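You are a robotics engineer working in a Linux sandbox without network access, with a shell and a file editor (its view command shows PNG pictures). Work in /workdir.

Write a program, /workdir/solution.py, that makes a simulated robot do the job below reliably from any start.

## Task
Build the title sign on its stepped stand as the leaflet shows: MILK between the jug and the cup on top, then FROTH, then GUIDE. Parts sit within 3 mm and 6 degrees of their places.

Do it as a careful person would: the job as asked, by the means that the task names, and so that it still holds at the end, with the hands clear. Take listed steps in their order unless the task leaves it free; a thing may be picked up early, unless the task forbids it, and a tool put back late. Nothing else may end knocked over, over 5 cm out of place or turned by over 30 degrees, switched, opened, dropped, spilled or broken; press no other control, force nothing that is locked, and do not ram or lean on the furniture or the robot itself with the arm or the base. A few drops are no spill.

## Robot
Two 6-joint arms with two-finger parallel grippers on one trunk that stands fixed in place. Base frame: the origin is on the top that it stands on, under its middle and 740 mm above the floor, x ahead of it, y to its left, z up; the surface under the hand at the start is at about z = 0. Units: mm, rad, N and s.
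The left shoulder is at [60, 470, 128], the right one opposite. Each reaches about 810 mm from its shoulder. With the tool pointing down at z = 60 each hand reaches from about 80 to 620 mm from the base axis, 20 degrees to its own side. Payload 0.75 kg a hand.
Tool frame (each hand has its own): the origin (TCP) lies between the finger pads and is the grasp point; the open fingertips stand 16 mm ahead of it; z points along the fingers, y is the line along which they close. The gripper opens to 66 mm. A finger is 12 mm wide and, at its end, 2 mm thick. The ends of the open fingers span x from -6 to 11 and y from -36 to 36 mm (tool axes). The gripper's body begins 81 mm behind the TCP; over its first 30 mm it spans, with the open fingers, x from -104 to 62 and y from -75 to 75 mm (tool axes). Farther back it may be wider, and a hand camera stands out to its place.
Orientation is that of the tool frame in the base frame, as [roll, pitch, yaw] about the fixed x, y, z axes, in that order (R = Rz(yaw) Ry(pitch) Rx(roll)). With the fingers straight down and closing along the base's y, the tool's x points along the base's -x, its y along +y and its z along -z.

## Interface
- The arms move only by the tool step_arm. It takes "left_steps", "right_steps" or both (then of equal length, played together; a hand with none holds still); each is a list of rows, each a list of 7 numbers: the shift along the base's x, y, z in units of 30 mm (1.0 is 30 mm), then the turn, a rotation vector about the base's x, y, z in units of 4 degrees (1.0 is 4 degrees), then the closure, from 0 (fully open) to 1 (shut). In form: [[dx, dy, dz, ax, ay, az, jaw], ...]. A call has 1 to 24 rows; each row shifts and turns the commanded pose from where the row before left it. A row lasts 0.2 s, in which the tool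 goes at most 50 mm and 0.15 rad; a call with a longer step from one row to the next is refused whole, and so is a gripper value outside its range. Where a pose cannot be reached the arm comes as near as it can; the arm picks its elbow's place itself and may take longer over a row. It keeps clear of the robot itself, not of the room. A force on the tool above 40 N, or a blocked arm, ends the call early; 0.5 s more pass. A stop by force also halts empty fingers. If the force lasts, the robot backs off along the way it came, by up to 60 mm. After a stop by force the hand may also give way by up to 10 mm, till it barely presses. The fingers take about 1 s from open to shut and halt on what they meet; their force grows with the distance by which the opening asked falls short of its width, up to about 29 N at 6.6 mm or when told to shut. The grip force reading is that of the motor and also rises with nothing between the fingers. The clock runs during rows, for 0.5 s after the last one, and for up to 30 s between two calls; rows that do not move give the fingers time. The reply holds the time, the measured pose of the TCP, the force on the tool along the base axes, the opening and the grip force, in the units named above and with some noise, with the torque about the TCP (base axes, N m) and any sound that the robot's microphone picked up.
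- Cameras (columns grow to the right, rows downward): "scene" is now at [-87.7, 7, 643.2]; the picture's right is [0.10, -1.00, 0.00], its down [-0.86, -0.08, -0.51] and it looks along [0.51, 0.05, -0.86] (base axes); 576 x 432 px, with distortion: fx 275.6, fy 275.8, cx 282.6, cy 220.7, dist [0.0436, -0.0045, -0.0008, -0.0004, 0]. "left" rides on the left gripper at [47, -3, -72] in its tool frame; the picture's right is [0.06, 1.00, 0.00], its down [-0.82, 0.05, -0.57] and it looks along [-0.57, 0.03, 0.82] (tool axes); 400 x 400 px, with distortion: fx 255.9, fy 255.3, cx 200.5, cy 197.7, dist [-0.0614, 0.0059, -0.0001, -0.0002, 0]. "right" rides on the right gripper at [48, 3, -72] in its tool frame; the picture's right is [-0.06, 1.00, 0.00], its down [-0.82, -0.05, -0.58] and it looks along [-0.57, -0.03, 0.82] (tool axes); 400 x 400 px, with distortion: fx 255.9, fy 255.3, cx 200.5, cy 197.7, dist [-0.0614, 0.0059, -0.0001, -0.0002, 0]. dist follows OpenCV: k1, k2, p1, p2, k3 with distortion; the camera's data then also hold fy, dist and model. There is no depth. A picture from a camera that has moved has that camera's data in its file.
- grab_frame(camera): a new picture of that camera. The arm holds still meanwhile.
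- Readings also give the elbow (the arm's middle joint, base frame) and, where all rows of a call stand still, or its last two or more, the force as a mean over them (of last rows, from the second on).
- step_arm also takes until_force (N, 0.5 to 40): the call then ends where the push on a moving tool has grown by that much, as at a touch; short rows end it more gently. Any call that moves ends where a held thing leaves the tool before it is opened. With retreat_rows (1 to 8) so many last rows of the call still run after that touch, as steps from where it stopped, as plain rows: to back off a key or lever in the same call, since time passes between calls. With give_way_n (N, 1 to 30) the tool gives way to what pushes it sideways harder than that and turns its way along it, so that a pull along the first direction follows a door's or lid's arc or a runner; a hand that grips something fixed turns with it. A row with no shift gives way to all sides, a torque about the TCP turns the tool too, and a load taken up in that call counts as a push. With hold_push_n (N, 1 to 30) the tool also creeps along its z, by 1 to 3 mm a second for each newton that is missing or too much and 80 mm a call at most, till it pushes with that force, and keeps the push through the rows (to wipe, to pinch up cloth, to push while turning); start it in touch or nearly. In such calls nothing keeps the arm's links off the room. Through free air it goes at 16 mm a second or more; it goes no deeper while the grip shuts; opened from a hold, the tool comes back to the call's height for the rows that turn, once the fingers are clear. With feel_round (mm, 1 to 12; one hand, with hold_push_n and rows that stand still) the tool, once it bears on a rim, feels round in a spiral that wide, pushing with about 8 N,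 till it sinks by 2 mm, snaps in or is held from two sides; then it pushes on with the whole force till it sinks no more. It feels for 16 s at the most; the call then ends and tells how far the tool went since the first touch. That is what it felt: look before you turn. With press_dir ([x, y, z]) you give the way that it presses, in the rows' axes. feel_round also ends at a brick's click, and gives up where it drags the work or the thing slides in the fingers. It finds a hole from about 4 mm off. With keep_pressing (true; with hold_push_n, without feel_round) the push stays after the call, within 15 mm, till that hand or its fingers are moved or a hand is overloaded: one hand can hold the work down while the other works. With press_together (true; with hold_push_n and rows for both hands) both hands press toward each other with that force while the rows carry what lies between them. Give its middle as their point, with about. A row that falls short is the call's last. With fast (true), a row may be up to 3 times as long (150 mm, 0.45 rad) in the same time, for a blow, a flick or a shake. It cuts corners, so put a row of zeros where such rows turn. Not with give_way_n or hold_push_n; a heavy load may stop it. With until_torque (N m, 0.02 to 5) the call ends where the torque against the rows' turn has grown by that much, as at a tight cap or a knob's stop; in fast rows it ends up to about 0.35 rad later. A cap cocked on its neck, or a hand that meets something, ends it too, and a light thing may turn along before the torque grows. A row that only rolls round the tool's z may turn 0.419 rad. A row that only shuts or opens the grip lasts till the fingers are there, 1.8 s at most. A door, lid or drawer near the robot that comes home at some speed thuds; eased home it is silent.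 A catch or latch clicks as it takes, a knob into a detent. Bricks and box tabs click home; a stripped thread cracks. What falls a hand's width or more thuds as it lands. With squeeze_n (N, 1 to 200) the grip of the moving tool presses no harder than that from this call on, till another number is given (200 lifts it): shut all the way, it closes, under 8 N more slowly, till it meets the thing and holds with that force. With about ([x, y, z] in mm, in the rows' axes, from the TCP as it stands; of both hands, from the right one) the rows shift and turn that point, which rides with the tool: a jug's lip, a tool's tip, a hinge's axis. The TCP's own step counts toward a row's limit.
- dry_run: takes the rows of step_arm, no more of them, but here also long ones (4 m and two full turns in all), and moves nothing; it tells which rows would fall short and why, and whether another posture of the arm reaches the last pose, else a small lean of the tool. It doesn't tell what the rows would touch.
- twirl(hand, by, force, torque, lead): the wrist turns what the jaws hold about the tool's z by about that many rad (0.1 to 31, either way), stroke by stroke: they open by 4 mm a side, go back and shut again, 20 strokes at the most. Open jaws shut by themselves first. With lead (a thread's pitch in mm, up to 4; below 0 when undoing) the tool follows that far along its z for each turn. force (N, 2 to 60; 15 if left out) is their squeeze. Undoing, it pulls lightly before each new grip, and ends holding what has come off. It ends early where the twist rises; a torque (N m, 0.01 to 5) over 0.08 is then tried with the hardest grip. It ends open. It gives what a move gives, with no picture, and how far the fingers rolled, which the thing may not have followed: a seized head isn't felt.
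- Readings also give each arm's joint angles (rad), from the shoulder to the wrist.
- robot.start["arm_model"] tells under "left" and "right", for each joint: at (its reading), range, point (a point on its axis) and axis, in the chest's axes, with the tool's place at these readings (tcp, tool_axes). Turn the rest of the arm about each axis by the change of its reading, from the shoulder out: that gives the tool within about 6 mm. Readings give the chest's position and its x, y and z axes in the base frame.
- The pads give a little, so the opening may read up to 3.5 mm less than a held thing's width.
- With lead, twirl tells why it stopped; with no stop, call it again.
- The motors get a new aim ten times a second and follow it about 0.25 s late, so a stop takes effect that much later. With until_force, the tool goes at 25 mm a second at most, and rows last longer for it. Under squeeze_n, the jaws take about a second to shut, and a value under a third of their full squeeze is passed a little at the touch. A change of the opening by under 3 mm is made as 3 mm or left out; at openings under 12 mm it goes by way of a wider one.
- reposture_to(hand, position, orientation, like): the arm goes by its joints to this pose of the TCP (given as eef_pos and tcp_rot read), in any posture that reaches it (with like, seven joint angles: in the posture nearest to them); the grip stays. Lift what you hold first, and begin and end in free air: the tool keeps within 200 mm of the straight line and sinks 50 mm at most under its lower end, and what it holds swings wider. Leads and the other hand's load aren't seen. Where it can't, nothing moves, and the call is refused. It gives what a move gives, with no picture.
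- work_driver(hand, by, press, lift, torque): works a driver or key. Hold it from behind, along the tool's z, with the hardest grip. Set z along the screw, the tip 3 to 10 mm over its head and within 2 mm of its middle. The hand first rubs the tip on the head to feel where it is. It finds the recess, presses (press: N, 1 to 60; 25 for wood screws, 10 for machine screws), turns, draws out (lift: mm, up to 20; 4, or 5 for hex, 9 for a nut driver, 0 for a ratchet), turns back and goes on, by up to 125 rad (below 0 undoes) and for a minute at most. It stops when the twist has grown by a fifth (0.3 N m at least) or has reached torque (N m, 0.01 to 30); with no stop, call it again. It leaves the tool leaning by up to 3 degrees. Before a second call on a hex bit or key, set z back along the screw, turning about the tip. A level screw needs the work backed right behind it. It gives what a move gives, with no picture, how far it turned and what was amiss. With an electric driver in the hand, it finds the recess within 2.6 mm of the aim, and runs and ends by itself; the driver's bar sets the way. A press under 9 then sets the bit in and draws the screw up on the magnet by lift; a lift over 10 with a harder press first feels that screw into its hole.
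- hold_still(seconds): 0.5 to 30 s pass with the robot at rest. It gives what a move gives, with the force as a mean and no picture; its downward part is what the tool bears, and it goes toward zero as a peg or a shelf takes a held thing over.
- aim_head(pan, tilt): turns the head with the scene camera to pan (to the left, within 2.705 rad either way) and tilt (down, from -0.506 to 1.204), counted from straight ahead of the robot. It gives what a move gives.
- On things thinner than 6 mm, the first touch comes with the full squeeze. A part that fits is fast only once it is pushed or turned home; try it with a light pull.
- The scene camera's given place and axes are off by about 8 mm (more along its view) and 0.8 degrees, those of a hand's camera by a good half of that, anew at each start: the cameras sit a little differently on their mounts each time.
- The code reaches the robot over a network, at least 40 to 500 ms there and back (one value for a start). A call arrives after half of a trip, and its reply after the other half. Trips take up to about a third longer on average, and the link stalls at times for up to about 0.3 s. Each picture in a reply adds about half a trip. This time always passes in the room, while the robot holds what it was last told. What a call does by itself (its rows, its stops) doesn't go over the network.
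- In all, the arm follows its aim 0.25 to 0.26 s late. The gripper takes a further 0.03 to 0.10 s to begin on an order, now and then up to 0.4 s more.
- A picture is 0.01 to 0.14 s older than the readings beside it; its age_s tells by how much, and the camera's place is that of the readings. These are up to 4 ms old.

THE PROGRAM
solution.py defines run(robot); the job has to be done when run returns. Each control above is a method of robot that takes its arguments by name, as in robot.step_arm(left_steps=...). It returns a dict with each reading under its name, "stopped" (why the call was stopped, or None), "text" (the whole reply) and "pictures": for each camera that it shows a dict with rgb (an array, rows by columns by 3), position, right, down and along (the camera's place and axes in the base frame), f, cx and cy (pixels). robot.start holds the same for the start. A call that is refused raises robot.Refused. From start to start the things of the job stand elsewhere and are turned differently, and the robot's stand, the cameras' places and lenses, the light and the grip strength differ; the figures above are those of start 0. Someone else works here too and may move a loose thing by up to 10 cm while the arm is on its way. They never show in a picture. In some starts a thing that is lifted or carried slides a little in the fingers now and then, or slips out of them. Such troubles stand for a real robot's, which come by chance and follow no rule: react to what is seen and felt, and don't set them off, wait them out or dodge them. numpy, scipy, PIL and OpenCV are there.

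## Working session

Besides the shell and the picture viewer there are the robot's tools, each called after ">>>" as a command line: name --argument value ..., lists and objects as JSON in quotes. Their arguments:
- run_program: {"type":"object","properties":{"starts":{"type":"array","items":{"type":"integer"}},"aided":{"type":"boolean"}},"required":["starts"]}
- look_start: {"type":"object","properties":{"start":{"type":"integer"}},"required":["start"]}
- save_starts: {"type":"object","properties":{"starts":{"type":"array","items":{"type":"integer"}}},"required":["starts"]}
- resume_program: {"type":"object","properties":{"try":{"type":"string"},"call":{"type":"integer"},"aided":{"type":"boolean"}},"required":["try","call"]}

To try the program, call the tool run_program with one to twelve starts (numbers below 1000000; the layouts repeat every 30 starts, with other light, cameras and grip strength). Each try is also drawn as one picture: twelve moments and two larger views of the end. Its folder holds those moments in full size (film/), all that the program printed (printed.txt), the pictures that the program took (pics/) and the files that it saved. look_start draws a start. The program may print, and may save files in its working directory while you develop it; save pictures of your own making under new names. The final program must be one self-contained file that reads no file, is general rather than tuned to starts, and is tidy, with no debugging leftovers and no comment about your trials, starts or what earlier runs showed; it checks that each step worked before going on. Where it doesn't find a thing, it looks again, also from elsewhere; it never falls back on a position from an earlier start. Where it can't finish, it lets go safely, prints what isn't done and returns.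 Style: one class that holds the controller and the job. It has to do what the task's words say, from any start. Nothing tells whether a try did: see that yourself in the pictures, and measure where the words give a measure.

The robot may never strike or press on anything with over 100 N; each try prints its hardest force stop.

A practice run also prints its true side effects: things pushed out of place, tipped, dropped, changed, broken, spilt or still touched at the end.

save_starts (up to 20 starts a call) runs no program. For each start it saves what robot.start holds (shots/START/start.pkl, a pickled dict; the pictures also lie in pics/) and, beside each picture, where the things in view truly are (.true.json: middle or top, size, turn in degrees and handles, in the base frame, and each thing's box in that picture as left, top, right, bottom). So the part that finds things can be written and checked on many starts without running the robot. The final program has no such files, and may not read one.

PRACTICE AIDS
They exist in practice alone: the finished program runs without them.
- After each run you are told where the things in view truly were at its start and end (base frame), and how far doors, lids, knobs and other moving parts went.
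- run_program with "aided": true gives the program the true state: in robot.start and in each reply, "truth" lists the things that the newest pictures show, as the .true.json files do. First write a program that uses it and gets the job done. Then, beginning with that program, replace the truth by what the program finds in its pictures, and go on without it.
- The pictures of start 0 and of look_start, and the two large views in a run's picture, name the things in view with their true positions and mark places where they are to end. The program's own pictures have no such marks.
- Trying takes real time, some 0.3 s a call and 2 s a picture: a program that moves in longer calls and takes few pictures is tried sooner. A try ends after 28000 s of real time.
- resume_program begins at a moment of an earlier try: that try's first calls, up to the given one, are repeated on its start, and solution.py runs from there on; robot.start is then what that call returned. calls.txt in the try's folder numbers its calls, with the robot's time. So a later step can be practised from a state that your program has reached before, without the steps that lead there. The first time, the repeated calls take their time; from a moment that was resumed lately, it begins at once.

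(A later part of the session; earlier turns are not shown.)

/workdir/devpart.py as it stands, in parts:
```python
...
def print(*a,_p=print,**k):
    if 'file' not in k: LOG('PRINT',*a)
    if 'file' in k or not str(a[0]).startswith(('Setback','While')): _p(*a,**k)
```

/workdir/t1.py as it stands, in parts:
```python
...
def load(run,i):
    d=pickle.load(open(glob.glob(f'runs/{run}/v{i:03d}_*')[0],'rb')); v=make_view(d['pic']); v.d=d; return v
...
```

>>> run_program --starts '[305,311,313,316,317,320,321,322,328,329,301,324]'

```text
start 305: the program ran to its end; ended at 1268 s after 760 calls; force stops 0; side effects: none; picture: runs/034_start305/film.png
truly, at the start (base frame, mm): stepped sign stand middle [409.0, -101.0, 59.0], turned -97.0 degrees; five-slot rail middle [204.0, 136.0, 8.0], turned 160.0 degrees; letter g middle [453.0, 161.0, 37.0], turned -100.0 degrees; letter u middle [403.0, -351.0, 38.0], turned -94.0 degrees; letter i middle [406.0, 216.0, 38.0], turned -100.0 degrees; letter d middle [478.0, 297.0, 38.0], turned -100.0 degrees; letter e middle [469.0, 252.0, 38.0], turned -100.0 degrees; five-slot rail middle [166.0, -107.0, 8.0], turned -94.0 degrees; letter f middle [461.0, 206.0, 38.0], turned -100.0 degrees; letter o middle [456.0, -401.0, 37.0], turned -94.0 degrees; letter t middle [406.0, -305.0, 38.0], turned -94.0 degrees; letter h middle [422.0, 307.0, 38.0], turned -100.0 degrees; six-slot rail middle [263.0, -167.0, 8.0], turned -95.0 degrees; wooden jug picture middle [547.0, -392.0, 29.0], turned -38.0 degrees; letter m middle [459.0, -355.0, 38.0], turned -94.0 degrees; letter i middle [414.0, 262.0, 38.0], turned -100.0 degrees
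truly, at the end (base frame, mm): stepped sign stand middle [409.0, -100.0, 59.0], turned -97.0 degrees; five-slot rail middle [404.0, -100.0, 68.0], turned 83.0 degrees; letter g middle [361.0, -12.0, 47.0], turned -97.0 degrees; letter u middle [357.0, -52.0, 48.0], turned -96.0 degrees; letter i middle [458.0, -85.0, 140.0], turned -97.0 degrees; letter d middle [347.0, -134.0, 48.0], turned -97.0 degrees; letter e middle [342.0, -175.0, 48.0], turned -97.0 degrees; five-slot rail middle [352.0, -93.0, 22.0], turned -97.0 degrees; letter f middle [413.0, -19.0, 94.0], turned -96.0 degrees; letter r middle [409.0, -59.0, 94.0], turned -97.0 degrees; letter o middle [404.0, -100.0, 93.0], turned -98.0 degrees; letter t middle [399.0, -141.0, 94.0], turned -97.0 degrees; letter h middle [395.0, -181.0, 94.0], turned -97.0 degrees; six-slot rail middle [456.0, -105.0, 114.0], turned 83.0 degrees; wooden jug picture middle [467.0, -4.0, 140.0], turned -96.0 degrees; letter m middle [463.0, -44.0, 140.0], turned -97.0 degrees
The sign is built.

start 311: the program ran to its end; ended at 1515 s after 965 calls; force stops 0; side effects: none; picture: runs/034_start311/film.png
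truly, at the start (base frame, mm): stepped sign stand middle [362.0, -30.0, 59.0], turned -84.0 degrees; five-slot rail middle [105.0, 40.0, 8.0], turned -89.0 degrees; letter g middle [430.0, 197.0, 37.0], turned -117.0 degrees; letter u middle [304.0, -281.0, 38.0], turned -99.0 degrees; letter i middle [401.0, 264.0, 38.0], turned -117.0 degrees; letter d middle [492.0, 321.0, 38.0], turned -117.0 degrees; letter e middle [471.0, 280.0, 38.0], turned -117.0 degrees; five-slot rail middle [94.0, -334.0, 8.0], turned 9.0 degrees; letter f middle [451.0, 239.0, 38.0], turned -117.0 degrees; letter r middle [415.0, -342.0, 29.0], turned 107.0 degrees; letter o middle [353.0, -335.0, 37.0], turned -99.0 degrees; letter t middle [312.0, -236.0, 38.0], turned -99.0 degrees; letter h middle [442.0, 346.0, 38.0], turned -117.0 degrees; six-slot rail middle [219.0, 63.0, 8.0], turned -99.0 degrees; wooden jug picture middle [186.0, -134.0, 29.0], turned -179.0 degrees; letter m middle [360.0, -290.0, 38.0], turned -99.0 degrees
truly, at the end (base frame, mm): stepped sign stand middle [363.0, -31.0, 59.0], turned -84.0 degrees; five-slot rail middle [305.0, -37.0, 22.0], turned -84.0 degrees; letter g middle [298.0, 45.0, 47.0], turned -84.0 degrees; letter u middle [301.0, 4.0, 48.0], turned -85.0 degrees; letter i middle [407.0, -6.0, 140.0], turned -84.0 degrees; letter d middle [310.0, -78.0, 48.0], turned -84.0 degrees; letter e middle [313.0, -118.0, 48.0], turned -84.0 degrees; five-slot rail middle [358.0, -31.0, 68.0], turned -84.0 degrees; letter f middle [350.0, 50.0, 94.0], turned -84.0 degrees; letter r middle [354.0, 10.0, 94.0], turned -85.0 degrees; letter o middle [358.0, -31.0, 93.0], turned -85.0 degrees; letter t middle [362.0, -71.0, 94.0], turned -84.0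 degrees; letter h middle [366.0, -112.0, 94.0], turned -84.0 degrees; six-slot rail middle [409.0, -26.0, 114.0], turned -84.0 degrees; wooden jug picture middle [400.0, 76.0, 140.0], turned -84.0 degrees; letter m middle [403.0, 35.0, 140.0], turned -84.0 degrees
Setback: the I is not to be seen in its place
The sign is built.

start 313: the program ran to its end; ended at 1290 s after 779 calls; force stops 0; side effects: none; picture: runs/034_start313/film.png
truly, at the start (base frame, mm): stepped sign stand middle [419.0, -91.0, 59.0], turned -86.0 degrees; five-slot rail middle [129.0, 50.0, 8.0], turned -83.0 degrees; letter g middle [484.0, 150.0, 37.0], turned -129.0 degrees; letter u middle [387.0, -342.0, 38.0], turned -90.0 degrees; letter i middle [469.0, 221.0, 38.0], turned -129.0 degrees; letter d middle [570.0, 257.0, 38.0], turned -129.0 degrees; letter e middle [541.0, 222.0, 38.0], turned -129.0 degrees; five-slot rail middle [242.0, -463.0, 8.0], turned -92.0 degrees; letter f middle [513.0, 186.0, 38.0], turned -129.0 degrees; letter r middle [443.0, -434.0, 38.0], turned -90.0 degrees; letter o middle [443.0, -388.0, 37.0], turned -90.0 degrees; letter t middle [387.0, -296.0, 38.0], turned -90.0 degrees; letter h middle [527.0, 293.0, 38.0], turned -129.0 degrees; six-slot rail middle [283.0, -62.0, 8.0], turned -82.0 degrees; wooden jug picture middle [531.0, -329.0, 29.0], turned -112.0 degrees; letter m middle [443.0, -342.0, 38.0], turned -90.0 degrees
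truly, at the end (base frame, mm): stepped sign stand middle [419.0, -91.0, 59.0], turned -86.0 degrees; five-slot rail middle [362.0, -95.0, 22.0], turned -86.0 degrees; letter g middle [356.0, -13.0, 47.0], turned -86.0 degrees; letter u middle [359.0, -54.0, 48.0], turned -86.0 degrees; letter i middle [362.0, -95.0, 48.0], turned -86.0 degrees; letter d middle [366.0, -136.0, 48.0], turned -86.0 degrees; letter e middle [368.0, -177.0, 48.0], turned -85.0 degrees; five-slot rail middle [415.0, -91.0, 68.0], turned 94.0 degrees; letter f middle [409.0, -9.0, 94.0], turned -86.0 degrees; letter r middle [412.0, -49.0, 94.0], turned -85.0 degrees; letter o middle [415.0, -90.0, 93.0], turned -86.0 degrees; letter t middle [418.0, -131.0, 94.0], turned -86.0 degrees; letter h middle [421.0, -172.0, 94.0], turned -86.0 degrees; six-slot rail middle [466.0, -87.0, 114.0], turned 94.0 degrees; wooden jug picture middle [458.0, 15.0, 140.0], turned -85.0 degrees; letter m middle [462.0, -26.0, 140.0], turned -86.0 degrees
The sign is built.

start 316: the program ran to its end; ended at 1313 s after 686 calls; force stops 0; side effects: none; picture: runs/034_start316/film.png
truly, at the start (base frame, mm): stepped sign stand middle [388.0, -93.0, 59.0], turned -90.0 degrees; five-slot rail middle [131.0, 148.0, 8.0], turned 16.0 degrees; letter g middle [453.0, 114.0, 37.0], turned -112.0 degrees; letter u middle [390.0, -333.0, 38.0], turned -93.0 degrees; letter i middle [419.0, 178.0, 38.0], turned -112.0 degrees; letter d middle [506.0, 242.0, 38.0], turned -112.0 degrees; letter e middle [488.0, 199.0, 38.0], turned -112.0 degrees; five-slot rail middle [96.0, -195.0, 8.0], turned 108.0 degrees; letter f middle [471.0, 157.0, 38.0], turned -112.0 degrees;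 letter r middle [442.0, -427.0, 38.0], turned -93.0 degrees; letter o middle [444.0, -381.0, 37.0], turned -93.0 degrees; letter t middle [392.0, -287.0, 38.0], turned -93.0 degrees; letter h middle [454.0, 263.0, 38.0], turned -112.0 degrees; six-slot rail middle [235.0, -83.0, 8.0], turned -82.0 degrees; wooden jug picture middle [239.0, -254.0, 29.0], turned 18.0 degrees; letter m middle [446.0, -335.0, 38.0], turned -93.0 degrees
truly, at the end (base frame, mm): stepped sign stand middle [389.0, -92.0, 59.0], turned -90.0 degrees; five-slot rail middle [383.0, -92.0, 68.0], turned -90.0 degrees; letter g middle [333.0, -9.0, 47.0], turned -91.0 degrees; letter u middle [332.0, -50.0, 48.0], turned -91.0 degrees; letter i middle [332.0, -91.0, 48.0], turned -90.0 degrees; letter d middle [331.0, -132.0, 48.0], turned -91.0 degrees; letter e middle [330.0, -173.0, 48.0], turned -90.0 degrees; five-slot rail middle [331.0, -91.0, 22.0], turned 89.0 degrees; letter f middle [384.0, -10.0, 94.0], turned -90.0 degrees; letter r middle [384.0, -50.0, 94.0], turned -90.0 degrees; letter o middle [383.0, -92.0, 93.0], turned -91.0 degrees; letter t middle [383.0, -133.0, 94.0], turned -91.0 degrees; letter h middle [383.0, -174.0, 94.0], turned -90.0 degrees; six-slot rail middle [436.0, -91.0, 114.0], turned -91.0 degrees; wooden jug picture middle [437.0, 11.0, 140.0], turned -90.0 degrees; letter m middle [436.0, -30.0, 140.0], turned -91.0 degrees
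Setback: the part slipped out of the fingers
The sign is built.

start 317: the program ran to its end; ended at 977 s after 631 calls; force stops 0; side effects: none; picture: runs/034_start317/film.png
truly, at the start (base frame, mm): stepped sign stand middle [348.0, -33.0, 59.0], turned -95.0 degrees; five-slot rail middle [151.0, 245.0, 8.0], turned 145.0 degrees; letter g middle [414.0, 204.0, 37.0], turned -85.0 degrees; letter u middle [383.0, -329.0, 38.0], turned -86.0 degrees; letter i middle [354.0, 244.0, 38.0], turned -85.0 degrees; letter d middle [401.0, 341.0, 38.0], turned -85.0 degrees; letter e middle [405.0, 295.0, 38.0], turned -85.0 degrees; five-slot rail middle [60.0, -221.0, 8.0], turned -80.0 degrees; letter f middle [410.0, 249.0, 38.0], turned -85.0 degrees; letter r middle [413.0, -524.0, 29.0], turned -54.0 degrees; letter o middle [442.0, -371.0, 37.0], turned -86.0 degrees; letter t middle [380.0, -283.0, 38.0], turned -86.0 degrees; letter h middle [345.0, 336.0, 38.0], turned -85.0 degrees; six-slot rail middle [215.0, -43.0, 8.0], turned -89.0 degrees; wooden jug picture middle [204.0, -288.0, 29.0], turned 89.0 degrees; letter m middle [439.0, -326.0, 38.0], turned -86.0 degrees
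truly, at the end (base frame, mm): stepped sign stand middle [348.0, -33.0, 59.0], turned -95.0 degrees; five-slot rail middle [342.0, -32.0, 68.0], turned 85.0 degrees; letter g middle [298.0, 54.0, 47.0], turned -95.0 degrees; letter u middle [294.0, 13.0, 48.0], turned -96.0 degrees; letter i middle [290.0, -28.0, 48.0], turned -95.0 degrees; letter d middle [286.0, -68.0, 48.0], turned -96.0 degrees; letter e middle [282.0, -110.0, 48.0], turned -95.0 degrees; five-slot rail middle [290.0, -28.0, 22.0], turned -95.0 degrees; letter f middle [350.0, 49.0, 94.0], turned -95.0 degrees; letter r middle [346.0, 8.0, 94.0], turned -95.0 degrees; letter o middle [342.0, -33.0, 93.0], turned -96.0 degrees; letter t middle [339.0, -73.0, 94.0], turned -95.0 degrees; letter h middle [335.0, -114.0, 94.0], turned -95.0 degrees; six-slot rail middle [394.0, -37.0, 114.0], turned -96.0 degrees; wooden jug picture middle [404.0, 66.0, 140.0], turned -96.0 degrees; letter m middle [400.0, 25.0, 140.0], turned -95.0 degrees
The sign is built.

start 320: the program ran to its end; ended at 1151 s after 709 calls; force stops 0; side effects: none; picture: runs/034_start320/film.png
truly, at the start (base frame, mm): stepped sign stand middle [345.0, -121.0, 59.0], turned -86.0 degrees; five-slot rail middle [138.0, 211.0, 8.0], turned -68.0 degrees; letter g middle [359.0, 71.0, 37.0], turned -102.0 degrees; letter u middle [342.0, -384.0, 38.0], turned -83.0 degrees; letter i middle [315.0, 128.0, 38.0], turned -102.0 degrees; letter d middle [389.0, 206.0, 38.0], turned -102.0 degrees; letter e middle [379.0, 161.0, 38.0], turned -102.0 degrees; five-slot rail middle [211.0, -445.0, 8.0], turned 91.0 degrees; letter f middle [369.0, 116.0, 38.0], turned -102.0 degrees; letter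 r middle [357.0, -589.0, 29.0], turned -35.0 degrees; letter o middle [403.0, -423.0, 37.0], turned -83.0 degrees; letter t middle [336.0, -339.0, 38.0], turned -83.0 degrees; letter h middle [334.0, 218.0, 38.0], turned -102.0 degrees; six-slot rail middle [194.0, -129.0, 8.0], turned -83.0 degrees; wooden jug picture middle [48.0, -195.0, 29.0], turned -176.0 degrees; letter m middle [397.0, -377.0, 38.0], turned -83.0 degrees
truly, at the end (base frame, mm): stepped sign stand middle [345.0, -121.0, 59.0], turned -86.0 degrees; five-slot rail middle [288.0, -125.0, 22.0], turned -86.0 degrees; letter g middle [282.0, -43.0, 47.0], turned -86.0 degrees; letter u middle [285.0, -84.0, 48.0], turned -87.0 degrees; letter i middle [390.0, -97.0, 140.0], turned -87.0 degrees; letter d middle [291.0, -166.0, 48.0], turned -85.0 degrees; letter e middle [294.0, -206.0, 48.0], turned -87.0 degrees; five-slot rail middle [340.0, -121.0, 68.0], turned 94.0 degrees; letter f middle [334.0, -40.0, 94.0], turned -86.0 degrees; letter r middle [337.0, -80.0, 94.0], turned -86.0 degrees; letter o middle [340.0, -121.0, 93.0], turned -86.0 degrees; letter t middle [343.0, -162.0, 94.0], turned -86.0 degrees; letter h middle [345.0, -203.0, 94.0], turned -86.0 degrees; six-slot rail middle [391.0, -118.0, 114.0], turned -86.0 degrees; wooden jug picture middle [385.0, -16.0, 140.0], turned -86.0 degrees; letter m middle [387.0, -57.0, 140.0], turned -87.0 degrees
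Setback: the rail6 is not where it was
Setback: the fingers did not get down around the E
The sign is built.

start 321: the program ran to its end; ended at 1846 s after 947 calls; force stops 0; side effects: none; picture: runs/034_start321/film.png
truly, at the start (base frame, mm): stepped sign stand middle [372.0, -133.0, 59.0], turned -93.0 degrees; five-slot rail middle [149.0, 38.0, 8.0], turned -85.0 degrees; letter g middle [347.0, 84.0, 37.0], turned -79.0 degrees; letter u middle [269.0, -429.0, 38.0], turned -56.0 degrees; letter i middle [283.0, 119.0, 38.0], turned -79.0 degrees; letter d middle [321.0, 219.0, 38.0], turned -79.0 degrees; letter e middle [330.0, 174.0, 38.0], turned -79.0 degrees; five-slot rail middle [30.0, -206.0, 8.0], turned -87.0 degrees; letter f middle [338.0, 129.0, 38.0], turned -79.0 degrees; letter r middle [416.0, -600.0, 29.0], turned 157.0 degrees; letter o middle [341.0, -436.0, 37.0], turned -56.0 degrees; letter t middle [243.0, -391.0, 38.0], turned -56.0 degrees; letter h middle [266.0, 209.0, 38.0], turned -79.0 degrees; six-slot rail middle [248.0, -117.0, 8.0], turned -89.0 degrees; wooden jug picture middle [481.0, -415.0, 29.0], turned 127.0 degrees; letter m middle [316.0, -398.0, 38.0], turned -56.0 degrees
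truly, at the end (base frame, mm): stepped sign stand middle [372.0, -133.0, 59.0], turned -93.0 degrees; five-slot rail middle [315.0, -131.0, 22.0], turned -93.0 degrees; letter g middle [319.0, -49.0, 47.0], turned -93.0 degrees; letter u middle [317.0, -90.0, 48.0], turned -93.0 degrees; letter i middle [420.0, -115.0, 140.0], turned -93.0 degrees; letter d middle [313.0, -171.0, 48.0], turned -93.0 degrees; letter e middle [311.0, -212.0, 48.0], turned -93.0 degrees; five-slot rail middle [367.0, -133.0, 68.0], turned -93.0 degrees; letter f middle [372.0, -51.0, 94.0], turned -93.0 degrees; letter r middle [370.0, -92.0, 94.0], turned -93.0 degrees; letter o middle [367.0, -133.0, 93.0], turned -93.0 degrees; letter t middle [365.0, -174.0, 94.0], turned -93.0 degrees; letter h middle [363.0, -215.0, 94.0], turned -93.0 degrees; six-slot rail middle [419.0, -135.0, 114.0], turned -93.0 degrees; wooden jug picture middle [424.0, -33.0, 140.0], turned -92.0 degrees; letter m middle [422.0, -74.0, 140.0], turned -93.0 degrees
Setback: the fingers did not get down around the H
Setback: the part in the hand cannot be made out
The sign is built.

start 322: the program ran to its end; ended at 1058 s after 581 calls; force stops 0; side effects: none; picture: runs/034_start322/film.png
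truly, at the start (base frame, mm): stepped sign stand middle [349.0, -93.0, 59.0], turned -86.0 degrees; five-slot rail middle [153.0, 161.0, 8.0], turned 165.0 degrees; letter g middle [405.0, 142.0, 37.0], turned -111.0 degrees; letter u middle [331.0, -396.0, 38.0], turned -82.0 degrees; letter i middle [369.0, 205.0, 38.0], turned -111.0 degrees; letter d middle [455.0, 270.0, 38.0], turned -111.0 degrees; letter e middle [438.0, 227.0, 38.0], turned -111.0 degrees; five-slot rail middle [155.0, -244.0, 8.0], turned -87.0 degrees; letter f middle [421.0, 184.0, 38.0], turned -111.0 degrees; letter r middle [399.0, -479.0, 38.0], turned -82.0 degrees; letter o middle [393.0, -434.0, 37.0], turned -82.0 degrees; letter t middle [325.0, -350.0, 38.0], turned -82.0 degrees; letter h middle [402.0, 290.0, 38.0], turned -111.0 degrees; six-slot rail middle [221.0, -121.0, 8.0], turned -93.0 degrees; wooden jug picture middle [502.0, -417.0, 29.0], turned 89.0 degrees; letter m middle [387.0, -388.0, 38.0], turned -82.0 degrees
truly, at the end (base frame, mm): stepped sign stand middle [350.0, -91.0, 59.0], turned -87.0 degrees; five-slot rail middle [345.0, -92.0, 68.0], turned -87.0 degrees; letter g middle [289.0, -14.0, 47.0], turned -86.0 degrees; letter u middle [291.0, -54.0, 48.0], turned -87.0 degrees; letter i middle [293.0, -95.0, 48.0], turned -86.0 degrees; letter d middle [296.0, -136.0, 48.0], turned -86.0 degrees; letter e middle [299.0, -177.0, 48.0], turned -86.0 degrees; five-slot rail middle [293.0, -95.0, 22.0], turned -86.0 degrees; letter f middle [340.0, -10.0, 94.0], turned -86.0 degrees; letter r middle [343.0, -51.0, 94.0], turned -86.0 degrees; letter o middle [345.0, -91.0, 93.0], turned -86.0 degrees; letter t middle [348.0, -133.0, 94.0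], turned -86.0 degrees; letter h middle [350.0, -173.0, 94.0], turned -87.0 degrees; six-slot rail middle [397.0, -88.0, 114.0], turned 93.0 degrees; wooden jug picture middle [391.0, 14.0, 140.0], turned -86.0 degrees; letter m middle [394.0, -26.0, 140.0], turned -87.0 degrees
The sign is built.

start 328: the program ran to its end; ended at 1486 s after 749 calls; force stops 0; side effects: none; picture: runs/034_start328/film.png
truly, at the start (base frame, mm): stepped sign stand middle [416.0, 5.0, 59.0], turned -92.0 degrees; five-slot rail middle [145.0, 175.0, 8.0], turned -94.0 degrees; letter g middle [465.0, 280.0, 37.0], turned -56.0 degrees; letter u middle [408.0, -254.0, 38.0], turned -93.0 degrees; letter i middle [393.0, 287.0, 38.0], turned -56.0 degrees; letter d middle [389.0, 394.0, 38.0], turned -56.0 degrees; letter e middle [414.0, 356.0, 38.0], turned -56.0 degrees; five-slot rail middle [200.0, -182.0, 8.0], turned -102.0 degrees; letter f middle [440.0, 318.0, 38.0], turned -56.0 degrees; letter r middle [457.0, -435.0, 29.0], turned -107.0 degrees; letter o middle [462.0, -303.0, 37.0], turned -93.0 degrees; letter t middle [411.0, -208.0, 38.0], turned -93.0 degrees; letter h middle [342.0, 363.0, 38.0], turned -56.0 degrees; six-slot rail middle [280.0, -4.0, 8.0], turned -88.0 degrees; wooden jug picture middle [308.0, -315.0, 29.0], turned 78.0 degrees; letter m middle [464.0, -257.0, 38.0], turned -93.0 degrees
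truly, at the end (base frame, mm): stepped sign stand middle [417.0, 4.0, 59.0], turned -92.0 degrees; five-slot rail middle [360.0, 5.0, 22.0], turned 88.0 degrees; letter g middle [362.0, 87.0, 47.0], turned -92.0 degrees; letter u middle [361.0, 46.0, 48.0], turned -92.0 degrees; letter i middle [464.0, 22.0, 140.0], turned -91.0 degrees; letter d middle [359.0, -36.0, 48.0], turned -92.0 degrees; letter e middle [357.0, -77.0, 48.0], turned -92.0 degrees; five-slot rail middle [412.0, 4.0, 68.0], turned 88.0 degrees; letter f middle [415.0, 86.0, 94.0], turned -92.0 degrees; letter r middle [413.0, 45.0, 94.0], turned -92.0 degrees; letter o middle [412.0, 4.0, 93.0], turned -92.0 degrees; letter t middle [411.0, -37.0, 94.0], turned -92.0 degrees; letter h middle [410.0, -78.0, 94.0], turned -92.0 degrees; six-slot rail middle [463.0, 2.0, 114.0], turned -92.0 degrees; wooden jug picture middle [466.0, 105.0, 140.0], turned -91.0 degrees; letter m middle [465.0, 63.0, 140.0], turned -92.0 degrees
The sign is built.

start 329: the program ran to its end; ended at 1042 s after 632 calls; force stops 0; side effects: none; picture: runs/034_start329/film.png
truly, at the start (base frame, mm): stepped sign stand middle [377.0, 14.0, 59.0], turned -116.0 degrees; five-slot rail middle [147.0, 185.0, 8.0], turned -107.0 degrees; letter g middle [378.0, 257.0, 37.0], turned -63.0 degrees; letter u middle [412.0, -246.0, 38.0], turned -83.0 degrees; letter i middle [307.0, 273.0, 38.0], turned -63.0 degrees; letter d middle [316.0, 380.0, 38.0], turned -63.0 degrees; letter e middle [336.0, 339.0, 38.0], turned -63.0 degrees; five-slot rail middle [189.0, -134.0, 8.0], turned -85.0 degrees; letter f middle [357.0, 298.0, 38.0], turned -63.0 degrees; letter r middle [479.0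, -331.0, 38.0], turned -83.0 degrees; letter o middle [473.0, -285.0, 37.0], turned -83.0 degrees; letter t middle [407.0, -201.0, 38.0], turned -83.0 degrees; letter h middle [265.0, 355.0, 38.0], turned -63.0 degrees; six-slot rail middle [93.0, -151.0, 8.0], turned -96.0 degrees; wooden jug picture middle [532.0, -436.0, 29.0], turned 6.0 degrees; letter m middle [468.0, -240.0, 38.0], turned -83.0 degrees
truly, at the end (base frame, mm): stepped sign stand middle [378.0, 13.0, 59.0], turned -115.0 degrees; five-slot rail middle [326.0, 38.0, 22.0], turned -115.0 degrees; letter g middle [361.0, 112.0, 47.0], turned -115.0 degrees; letter u middle [344.0, 75.0, 48.0], turned -115.0 degrees; letter i middle [429.0, 11.0, 140.0], turned -115.0 degrees; letter d middle [309.0, 1.0, 48.0], turned -114.0 degrees; letter e middle [291.0, -36.0, 48.0], turned -115.0 degrees; five-slot rail middle [373.0, 15.0, 68.0], turned -115.0 degrees; letter f middle [408.0, 89.0, 94.0], turned -115.0 degrees; letter r middle [391.0, 52.0, 94.0], turned -115.0 degrees; letter o middle [373.0, 15.0, 93.0], turned -115.0 degrees; letter t middle [356.0, -22.0, 94.0], turned -115.0 degrees; letter h middle [339.0, -59.0, 94.0], turned -114.0 degrees; six-slot rail middle [420.0, -7.0, 114.0], turned -115.0 degrees; wooden jug picture middle [464.0, 86.0, 140.0], turned -115.0 degrees; letter m middle [447.0, 49.0, 140.0], turned -116.0 degrees
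The sign is built.

start 301: the program ran to its end; ended at 1280 s after 717 calls; force stops 0; side effects: none; picture: runs/034_start301/film.png
truly, at the start (base frame, mm): stepped sign stand middle [426.0, -98.0, 59.0], turned -92.0 degrees; five-slot rail middle [215.0, 70.0, 8.0], turned -90.0 degrees; letter g middle [384.0, 149.0, 37.0], turned -94.0 degrees; letter u middle [392.0, -345.0, 38.0], turned -86.0 degrees; letter i middle [331.0, 199.0, 38.0], turned -94.0 degrees; letter d middle [394.0, 287.0, 38.0], turned -94.0 degrees; letter e middle [390.0, 241.0, 38.0], turned -94.0 degrees; five-slot rail middle [117.0, -104.0, 8.0], turned -101.0 degrees; letter f middle [387.0, 195.0, 38.0], turned -94.0 degrees; letter r middle [411.0, -508.0, 29.0], turned -136.0 degrees; letter o middle [451.0, -387.0, 37.0], turned -86.0 degrees; letter t middle [389.0, -299.0, 38.0], turned -86.0 degrees; letter h middle [338.0, 291.0, 38.0], turned -94.0 degrees; six-slot rail middle [296.0, -124.0, 8.0], turned -93.0 degrees; wooden jug picture middle [244.0, -264.0, 29.0], turned 104.0 degrees; letter m middle [448.0, -341.0, 38.0], turned -86.0 degrees
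truly, at the end (base frame, mm): stepped sign stand middle [427.0, -98.0, 59.0], turned -92.0 degrees; five-slot rail middle [422.0, -98.0, 68.0], turned -91.0 degrees; letter g middle [373.0, -15.0, 47.0], turned -92.0 degrees; letter u middle [372.0, -55.0, 48.0], turned -92.0 degrees; letter i middle [474.0, -80.0, 140.0], turned -92.0 degrees; letter d middle [369.0, -137.0, 48.0], turned -92.0 degrees; letter e middle [368.0, -178.0, 48.0], turned -92.0 degrees; five-slot rail middle [370.0, -96.0, 22.0], turned -92.0 degrees; letter f middle [424.0, -16.0, 94.0], turned -91.0 degrees; letter r middle [423.0, -57.0, 94.0], turned -92.0 degrees; letter o middle [422.0, -98.0, 93.0], turned -91.0 degrees; letter t middle [420.0, -139.0, 94.0], turned -92.0 degrees; letter h middle [420.0, -180.0, 94.0], turned -92.0 degrees; six-slot rail middle [473.0, -100.0, 114.0], turned -92.0 degrees; wooden jug picture middle [476.0, 3.0, 140.0], turned -91.0 degrees; letter m middle [475.0, -38.0, 140.0], turned -92.0 degrees
The sign is built.

start 324: the program ran to its end; ended at 1397 s after 847 calls; force stops 0; side effects: none; picture: runs/034_start324/film.png
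truly, at the start (base frame, mm): stepped sign stand middle [257.0, 57.0, 59.0], turned -94.0 degrees; five-slot rail middle [111.0, 123.0, 8.0], turned 85.0 degrees; letter g middle [354.0, 314.0, 37.0], turned -63.0 degrees; letter u middle [226.0, -182.0, 38.0], turned -92.0 degrees; letter i middle [283.0, 330.0, 38.0], turned -63.0 degrees; letter d middle [291.0, 437.0, 38.0], turned -63.0 degrees; letter e middle [312.0, 396.0, 38.0], turned -63.0 degrees; five-slot rail middle [34.0, -203.0, 8.0], turned 63.0 degrees; letter f middle [333.0, 355.0, 38.0], turned -63.0 degrees; letter r middle [292.0, -356.0, 6.0], turned 3.0 degrees; letter o middle [280.0, -230.0, 37.0], turned -92.0 degrees; letter t middle [227.0, -136.0, 38.0], turned -92.0 degrees; letter h middle [241.0, 412.0, 38.0], turned -63.0 degrees; six-slot rail middle [-28.0, 231.0, 8.0], turned 94.0 degrees; wooden jug picture middle [375.0, -283.0, 29.0], turned -7.0 degrees; letter m middle [282.0, -184.0, 38.0], turned -92.0 degrees
truly, at the end (base frame, mm): stepped sign stand middle [257.0, 57.0, 59.0], turned -94.0 degrees; five-slot rail middle [200.0, 62.0, 22.0], turned 86.0 degrees; letter g middle [207.0, 143.0, 47.0], turned -95.0 degrees; letter u middle [203.0, 103.0, 48.0], turned -94.0 degrees; letter i middle [200.0, 61.0, 48.0], turned -94.0 degrees; letter d middle [197.0, 21.0, 48.0], turned -95.0 degrees; letter e middle [193.0, -21.0, 48.0], turned -94.0 degrees; five-slot rail middle [252.0, 57.0, 68.0], turned 86.0 degrees; letter f middle [259.0, 139.0, 94.0], turned -94.0 degrees; letter r middle [256.0, 98.0, 94.0], turned -94.0 degrees; letter o middle [252.0, 58.0, 93.0], turned -95.0 degrees; letter t middle [249.0, 17.0, 94.0], turned -94.0 degrees; letter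 h middle [246.0, -25.0, 94.0], turned -94.0 degrees; six-slot rail middle [304.0, 54.0, 114.0], turned 86.0 degrees; wooden jug picture middle [312.0, 156.0, 140.0], turned -94.0 degrees; letter m middle [309.0, 115.0, 140.0], turned -94.0 degrees
The sign is built.
```

```bash
cd /workdir && cat ends.py && python ends.py 034 && ls runs/034_start311 && ls runs/034_start311/pics | tail -5 && ls runs/034_start311/film
```

```text
import sys,glob,cv2,numpy as np
ims=[]
for d in sorted(glob.glob('runs/%s_*'%sys.argv[1])):
    fs=sorted(glob.glob(d+'/pics/*_left.png')+glob.glob(d+'/pics/*_right.png'),key=lambda f:int(f.split('/')[-1].split('_')[0]))
    for f in (fs[-3],fs[-1]):
        im=np.ascontiguousarray(cv2.imread(f)[::-1,::-1][110:]); cv2.putText(im,d.split('start')[1],(5,282),0,.8,(0,255,255),2); ims.append(im)
for k in range(0,len(ims),12):
    p=ims[k:k+12]
    while len(p)%4: p.append(p[0]*0)
    cv2.imwrite('tmp/end%d.jpg'%(k//12),np.vstack([np.hstack(p[i:i+4]) for i in range(0,len(p),4)]),[1,92])
calls.txt
film
film.png
pics
printed.txt
solution.py
991_right.png
994_right.json
994_right.png
998_right.json
998_right.png
00_0s.png
01_92s.png
02_172s.png
03_378s.png
04_559s.png
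05_715s.png
06_946s.png
07_1138s.png
08_1251s.png
09_1344s.png
10_1420s.png
11_1515s.png
```

View /workdir/tmp/end0.jpg

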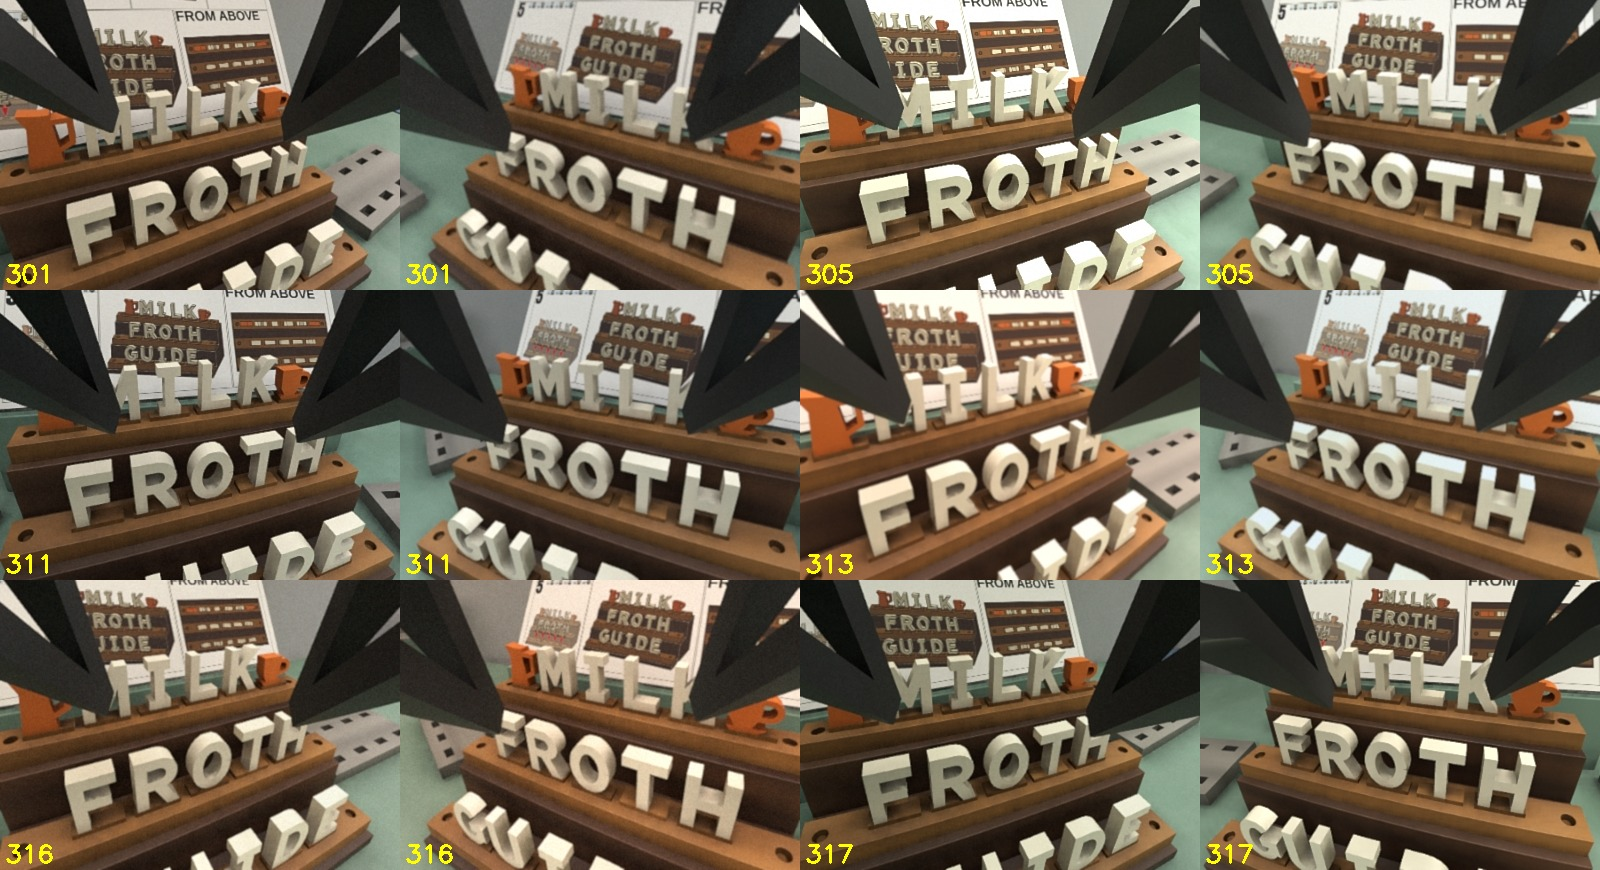

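View /workdir/tmp/end1.jpg

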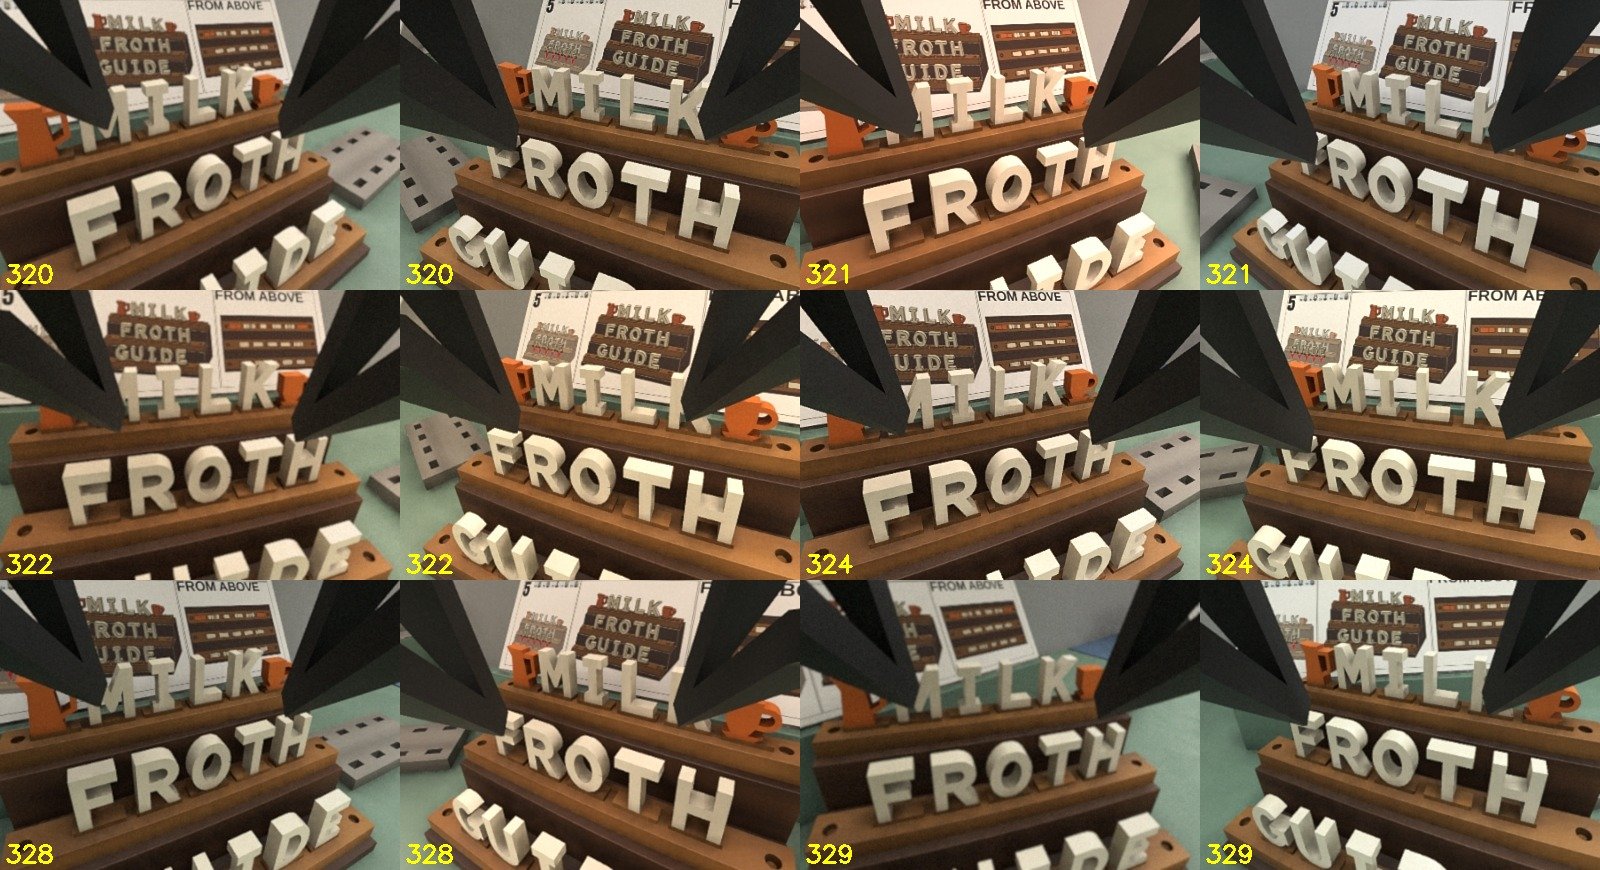

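```bash
cd /workdir && cat > t61.py <<'EOF'
import numpy as np
D={
305:"S 409 -100 -97;r 404 -100 68 83;G 361 -12 47 -97;U 357 -52 48 -96;I 458 -85 140 -97;D 347 -134 48 -97;E 342 -175 48 -97;r 352 -93 22 -97;F 413 -19 94 -96;R 409 -59 94 -97;O 404 -100 93 -98;T 399 -141 94 -97;H 395 -181 94 -97;r 456 -105 114 83;j 467 -4 140 -96;M 463 -44 140 -97",
311:"S 363 -31 -84;r 305 -37 22 -84;G 298 45 47 -84;U 301 4 48 -85;I 407 -6 140 -84;D 310 -78 48 -84;E 313 -118 48 -84;r 358 -31 68 -84;F 350 50 94 -84;R 354 10 94 -85;O 358 -31 93 -85;T 362 -71 94 -84;H 366 -112 94 -84;r 409 -26 114 -84;j 400 76 140 -84;M 403 35 140 -84",
313:"S 419 -91 -86;r 362 -95 22 -86;G 356 -13 47 -86;U 359 -54 48 -86;I 362 -95 48 -86;D 366 -136 48 -86;E 368 -177 48 -85;r 415 -91 68 94;F 409 -9 94 -86;R 412 -49 94 -85;O 415 -90 93 -86;T 418 -131 94 -86;H 421 -172 94 -86;r 466 -87 114 94;j 458 15 140 -85;M 462 -26 140 -86",
316:"S 389 -92 -90;r 383 -92 68 -90;G 333 -9 47 -91;U 332 -50 48 -91;I 332 -91 48 -90;D 331 -132 48 -91;E 330 -173 48 -90;r 331 -91 22 89;F 384 -10 94 -90;R 384 -50 94 -90;O 383 -92 93 -91;T 383 -133 94 -91;H 383 -174 94 -90;r 436 -91 114 -91;j 437 11 140 -90;M 436 -30 140 -91",
317:"S 348 -33 -95;r 342 -32 68 85;G 298 54 47 -95;U 294 13 48 -96;I 290 -28 48 -95;D 286 -68 48 -96;E 282 -110 48 -95;r 290 -28 22 -95;F 350 49 94 -95;R 346 8 94 -95;O 342 -33 93 -96;T 339 -73 94 -95;H 335 -114 94 -95;r 394 -37 114 -96;j 404 66 140 -96;M 400 25 140 -95",
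320:"S 345 -121 -86;r 288 -125 22 -86;G 282 -43 47 -86;U 285 -84 48 -87;I 390 -97 140 -87;D 291 -166 48 -85;E 294 -206 48 -87;r 340 -121 68 94;F 334 -40 94 -86;R 337 -80 94 -86;O 340 -121 93 -86;T 343 -162 94 -86;H 345 -203 94 -86;r 391 -118 114 -86;j 385 -16 140 -86;M 387 -57 140 -87",
321:"S 372 -133 -93;r 315 -131 22 -93;G 319 -49 47 -93;U 317 -90 48 -93;I 420 -115 140 -93;D 313 -171 48 -93;E 311 -212 48 -93;r 367 -133 68 -93;F 372 -51 94 -93;R 370 -92 94 -93;O 367 -133 93 -93;T 365 -174 94 -93;H 363 -215 94 -93;r 419 -135 114 -93;j 424 -33 140 -92;M 422 -74 140 -93",
322:"S 350 -91 -87;r 345 -92 68 -87;G 289 -14 47 -86;U 291 -54 48 -87;I 293 -95 48 -86;D 296 -136 48 -86;E 299 -177 48 -86;r 293 -95 22 -86;F 340 -10 94 -86;R 343 -51 94 -86;O 345 -91 93 -86;T 348 -133 94 -86;H 350 -173 94 -87;r 397 -88 114 93;j 391 14 140 -86;M 394 -26 140 -87",
328:"S 417 4 -92;r 360 5 22 88;G 362 87 47 -92;U 361 46 48 -92;I 464 22 140 -91;D 359 -36 48 -92;E 357 -77 48 -92;r 412 4 68 88;F 415 86 94 -92;R 413 45 94 -92;O 412 4 93 -92;T 411 -37 94 -92;H 410 -78 94 -92;r 463 2 114 -92;j 466 105 140 -91;M 465 63 140 -92",
329:"S 378 13 -115;r 326 38 22 -115;G 361 112 47 -115;U 344 75 48 -115;I 429 11 140 -115;D 309 1 48 -114;E 291 -36 48 -115;r 373 15 68 -115;F 408 89 94 -115;R 391 52 94 -115;O 373 15 93 -115;T 356 -22 94 -115;H 339 -59 94 -114;r 420 -7 114 -115;j 464 86 140 -115;M 447 49 140 -116",
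301:"S 427 -98 -92;r 422 -98 68 -91;G 373 -15 47 -92;U 372 -55 48 -92;I 474 -80 140 -92;D 369 -137 48 -92;E 368 -178 48 -92;r 370 -96 22 -92;F 424 -16 94 -91;R 423 -57 94 -92;O 422 -98 93 -91;T 420 -139 94 -92;H 420 -180 94 -92;r 473 -100 114 -92;j 476 3 140 -91;M 475 -38 140 -92",
324:"S 257 57 -94;r 200 62 22 86;G 207 143 47 -95;U 203 103 48 -94;I 200 61 48 -94;D 197 21 48 -95;E 193 -21 48 -94;r 252 57 68 86;F 259 139 94 -94;R 256 98 94 -94;O 252 58 93 -95;T 249 17 94 -94;H 246 -25 94 -94;r 304 54 114 86;j 312 156 140 -94;M 309 115 140 -94"}
rows=['jMILKc','FROTH','GUIDE']; Y=[47,-5,-57]
for n,s in D.items():
    it=[x.split() for x in s.split(';')]; sx,sy,sa=map(float,it[0][1:]); c,si=np.cos(np.radians(sa)),np.sin(np.radians(sa)); e=[];a=[]
    for k,*v in it[1:]:
        x,y,z,yaw=map(float,v); Z=[114,68,22] if k=='r' else [140,94,48]; r=int(np.argmin(np.abs(np.array(Z)-z)))
        u=0 if k=='r' else (rows[r].index(k)-(len(rows[r])-1)/2)*41
        e.append(np.linalg.norm([sx+c*u-si*Y[r]-x,sy+si*u+c*Y[r]-y,z-Z[r]])); p=180 if k=='r' else 360; a.append(abs((yaw-sa+p/2)%p-p/2))
    print(n,'max %.1f mm  %.0f deg'%(max(e),max(a)))
EOF
python t61.py; md5sum solution.py runs/034_start311/solution.py
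```

```text
305 max 1.8 mm  1 deg
311 max 2.0 mm  1 deg
313 max 1.9 mm  1 deg
316 max 2.2 mm  1 deg
317 max 2.1 mm  1 deg
320 max 1.1 mm  1 deg
321 max 1.4 mm  1 deg
322 max 2.2 mm  1 deg
328 max 1.6 mm  1 deg
329 max 1.4 mm  1 deg
301 max 1.6 mm  1 deg
324 max 1.5 mm  1 deg
75e8a2950d3836a9dab9d33b6f16a59e  solution.py
75e8a2950d3836a9dab9d33b6f16a59e  runs/034_start311/solution.py
```

```bash
cd /workdir && cat > t62.py <<'EOF'
import sys,glob,cv2,numpy as np,json
# head pictures (middle aim) in time order, cropped round the stand
for st in sys.argv[1:]:
    d='runs/034_start'+st
    fs=sorted(glob.glob(d+'/pics/*_scene.png'),key=lambda f:int(f.split('/')[-1].split('_')[0]))
    ims=[]
    for f in fs:
        j=json.load(open(f[:-3]+'json'))
        if abs(j['along'][1])<0.03:
            im=cv2.resize(cv2.imread(f)[60:270,130:480],None,fx=1.5,fy=1.5,interpolation=cv2.INTER_CUBIC); cv2.putText(im,st+' '+f.split('/')[-1][:-10],(5,305),0,.7,(0,255,255),2); ims.append(im)
    ims=ims[2:]
    while len(ims)%3: ims.append(ims[0]*0)
    cv2.imwrite('tmp/h%s.jpg'%st,np.vstack([np.hstack(ims[i:i+3]) for i in range(0,len(ims),3)]),[1,90]); print(st,len(ims))
EOF
python t62.py 311 316 321
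```

```text
311 12
316 6
321 15
```

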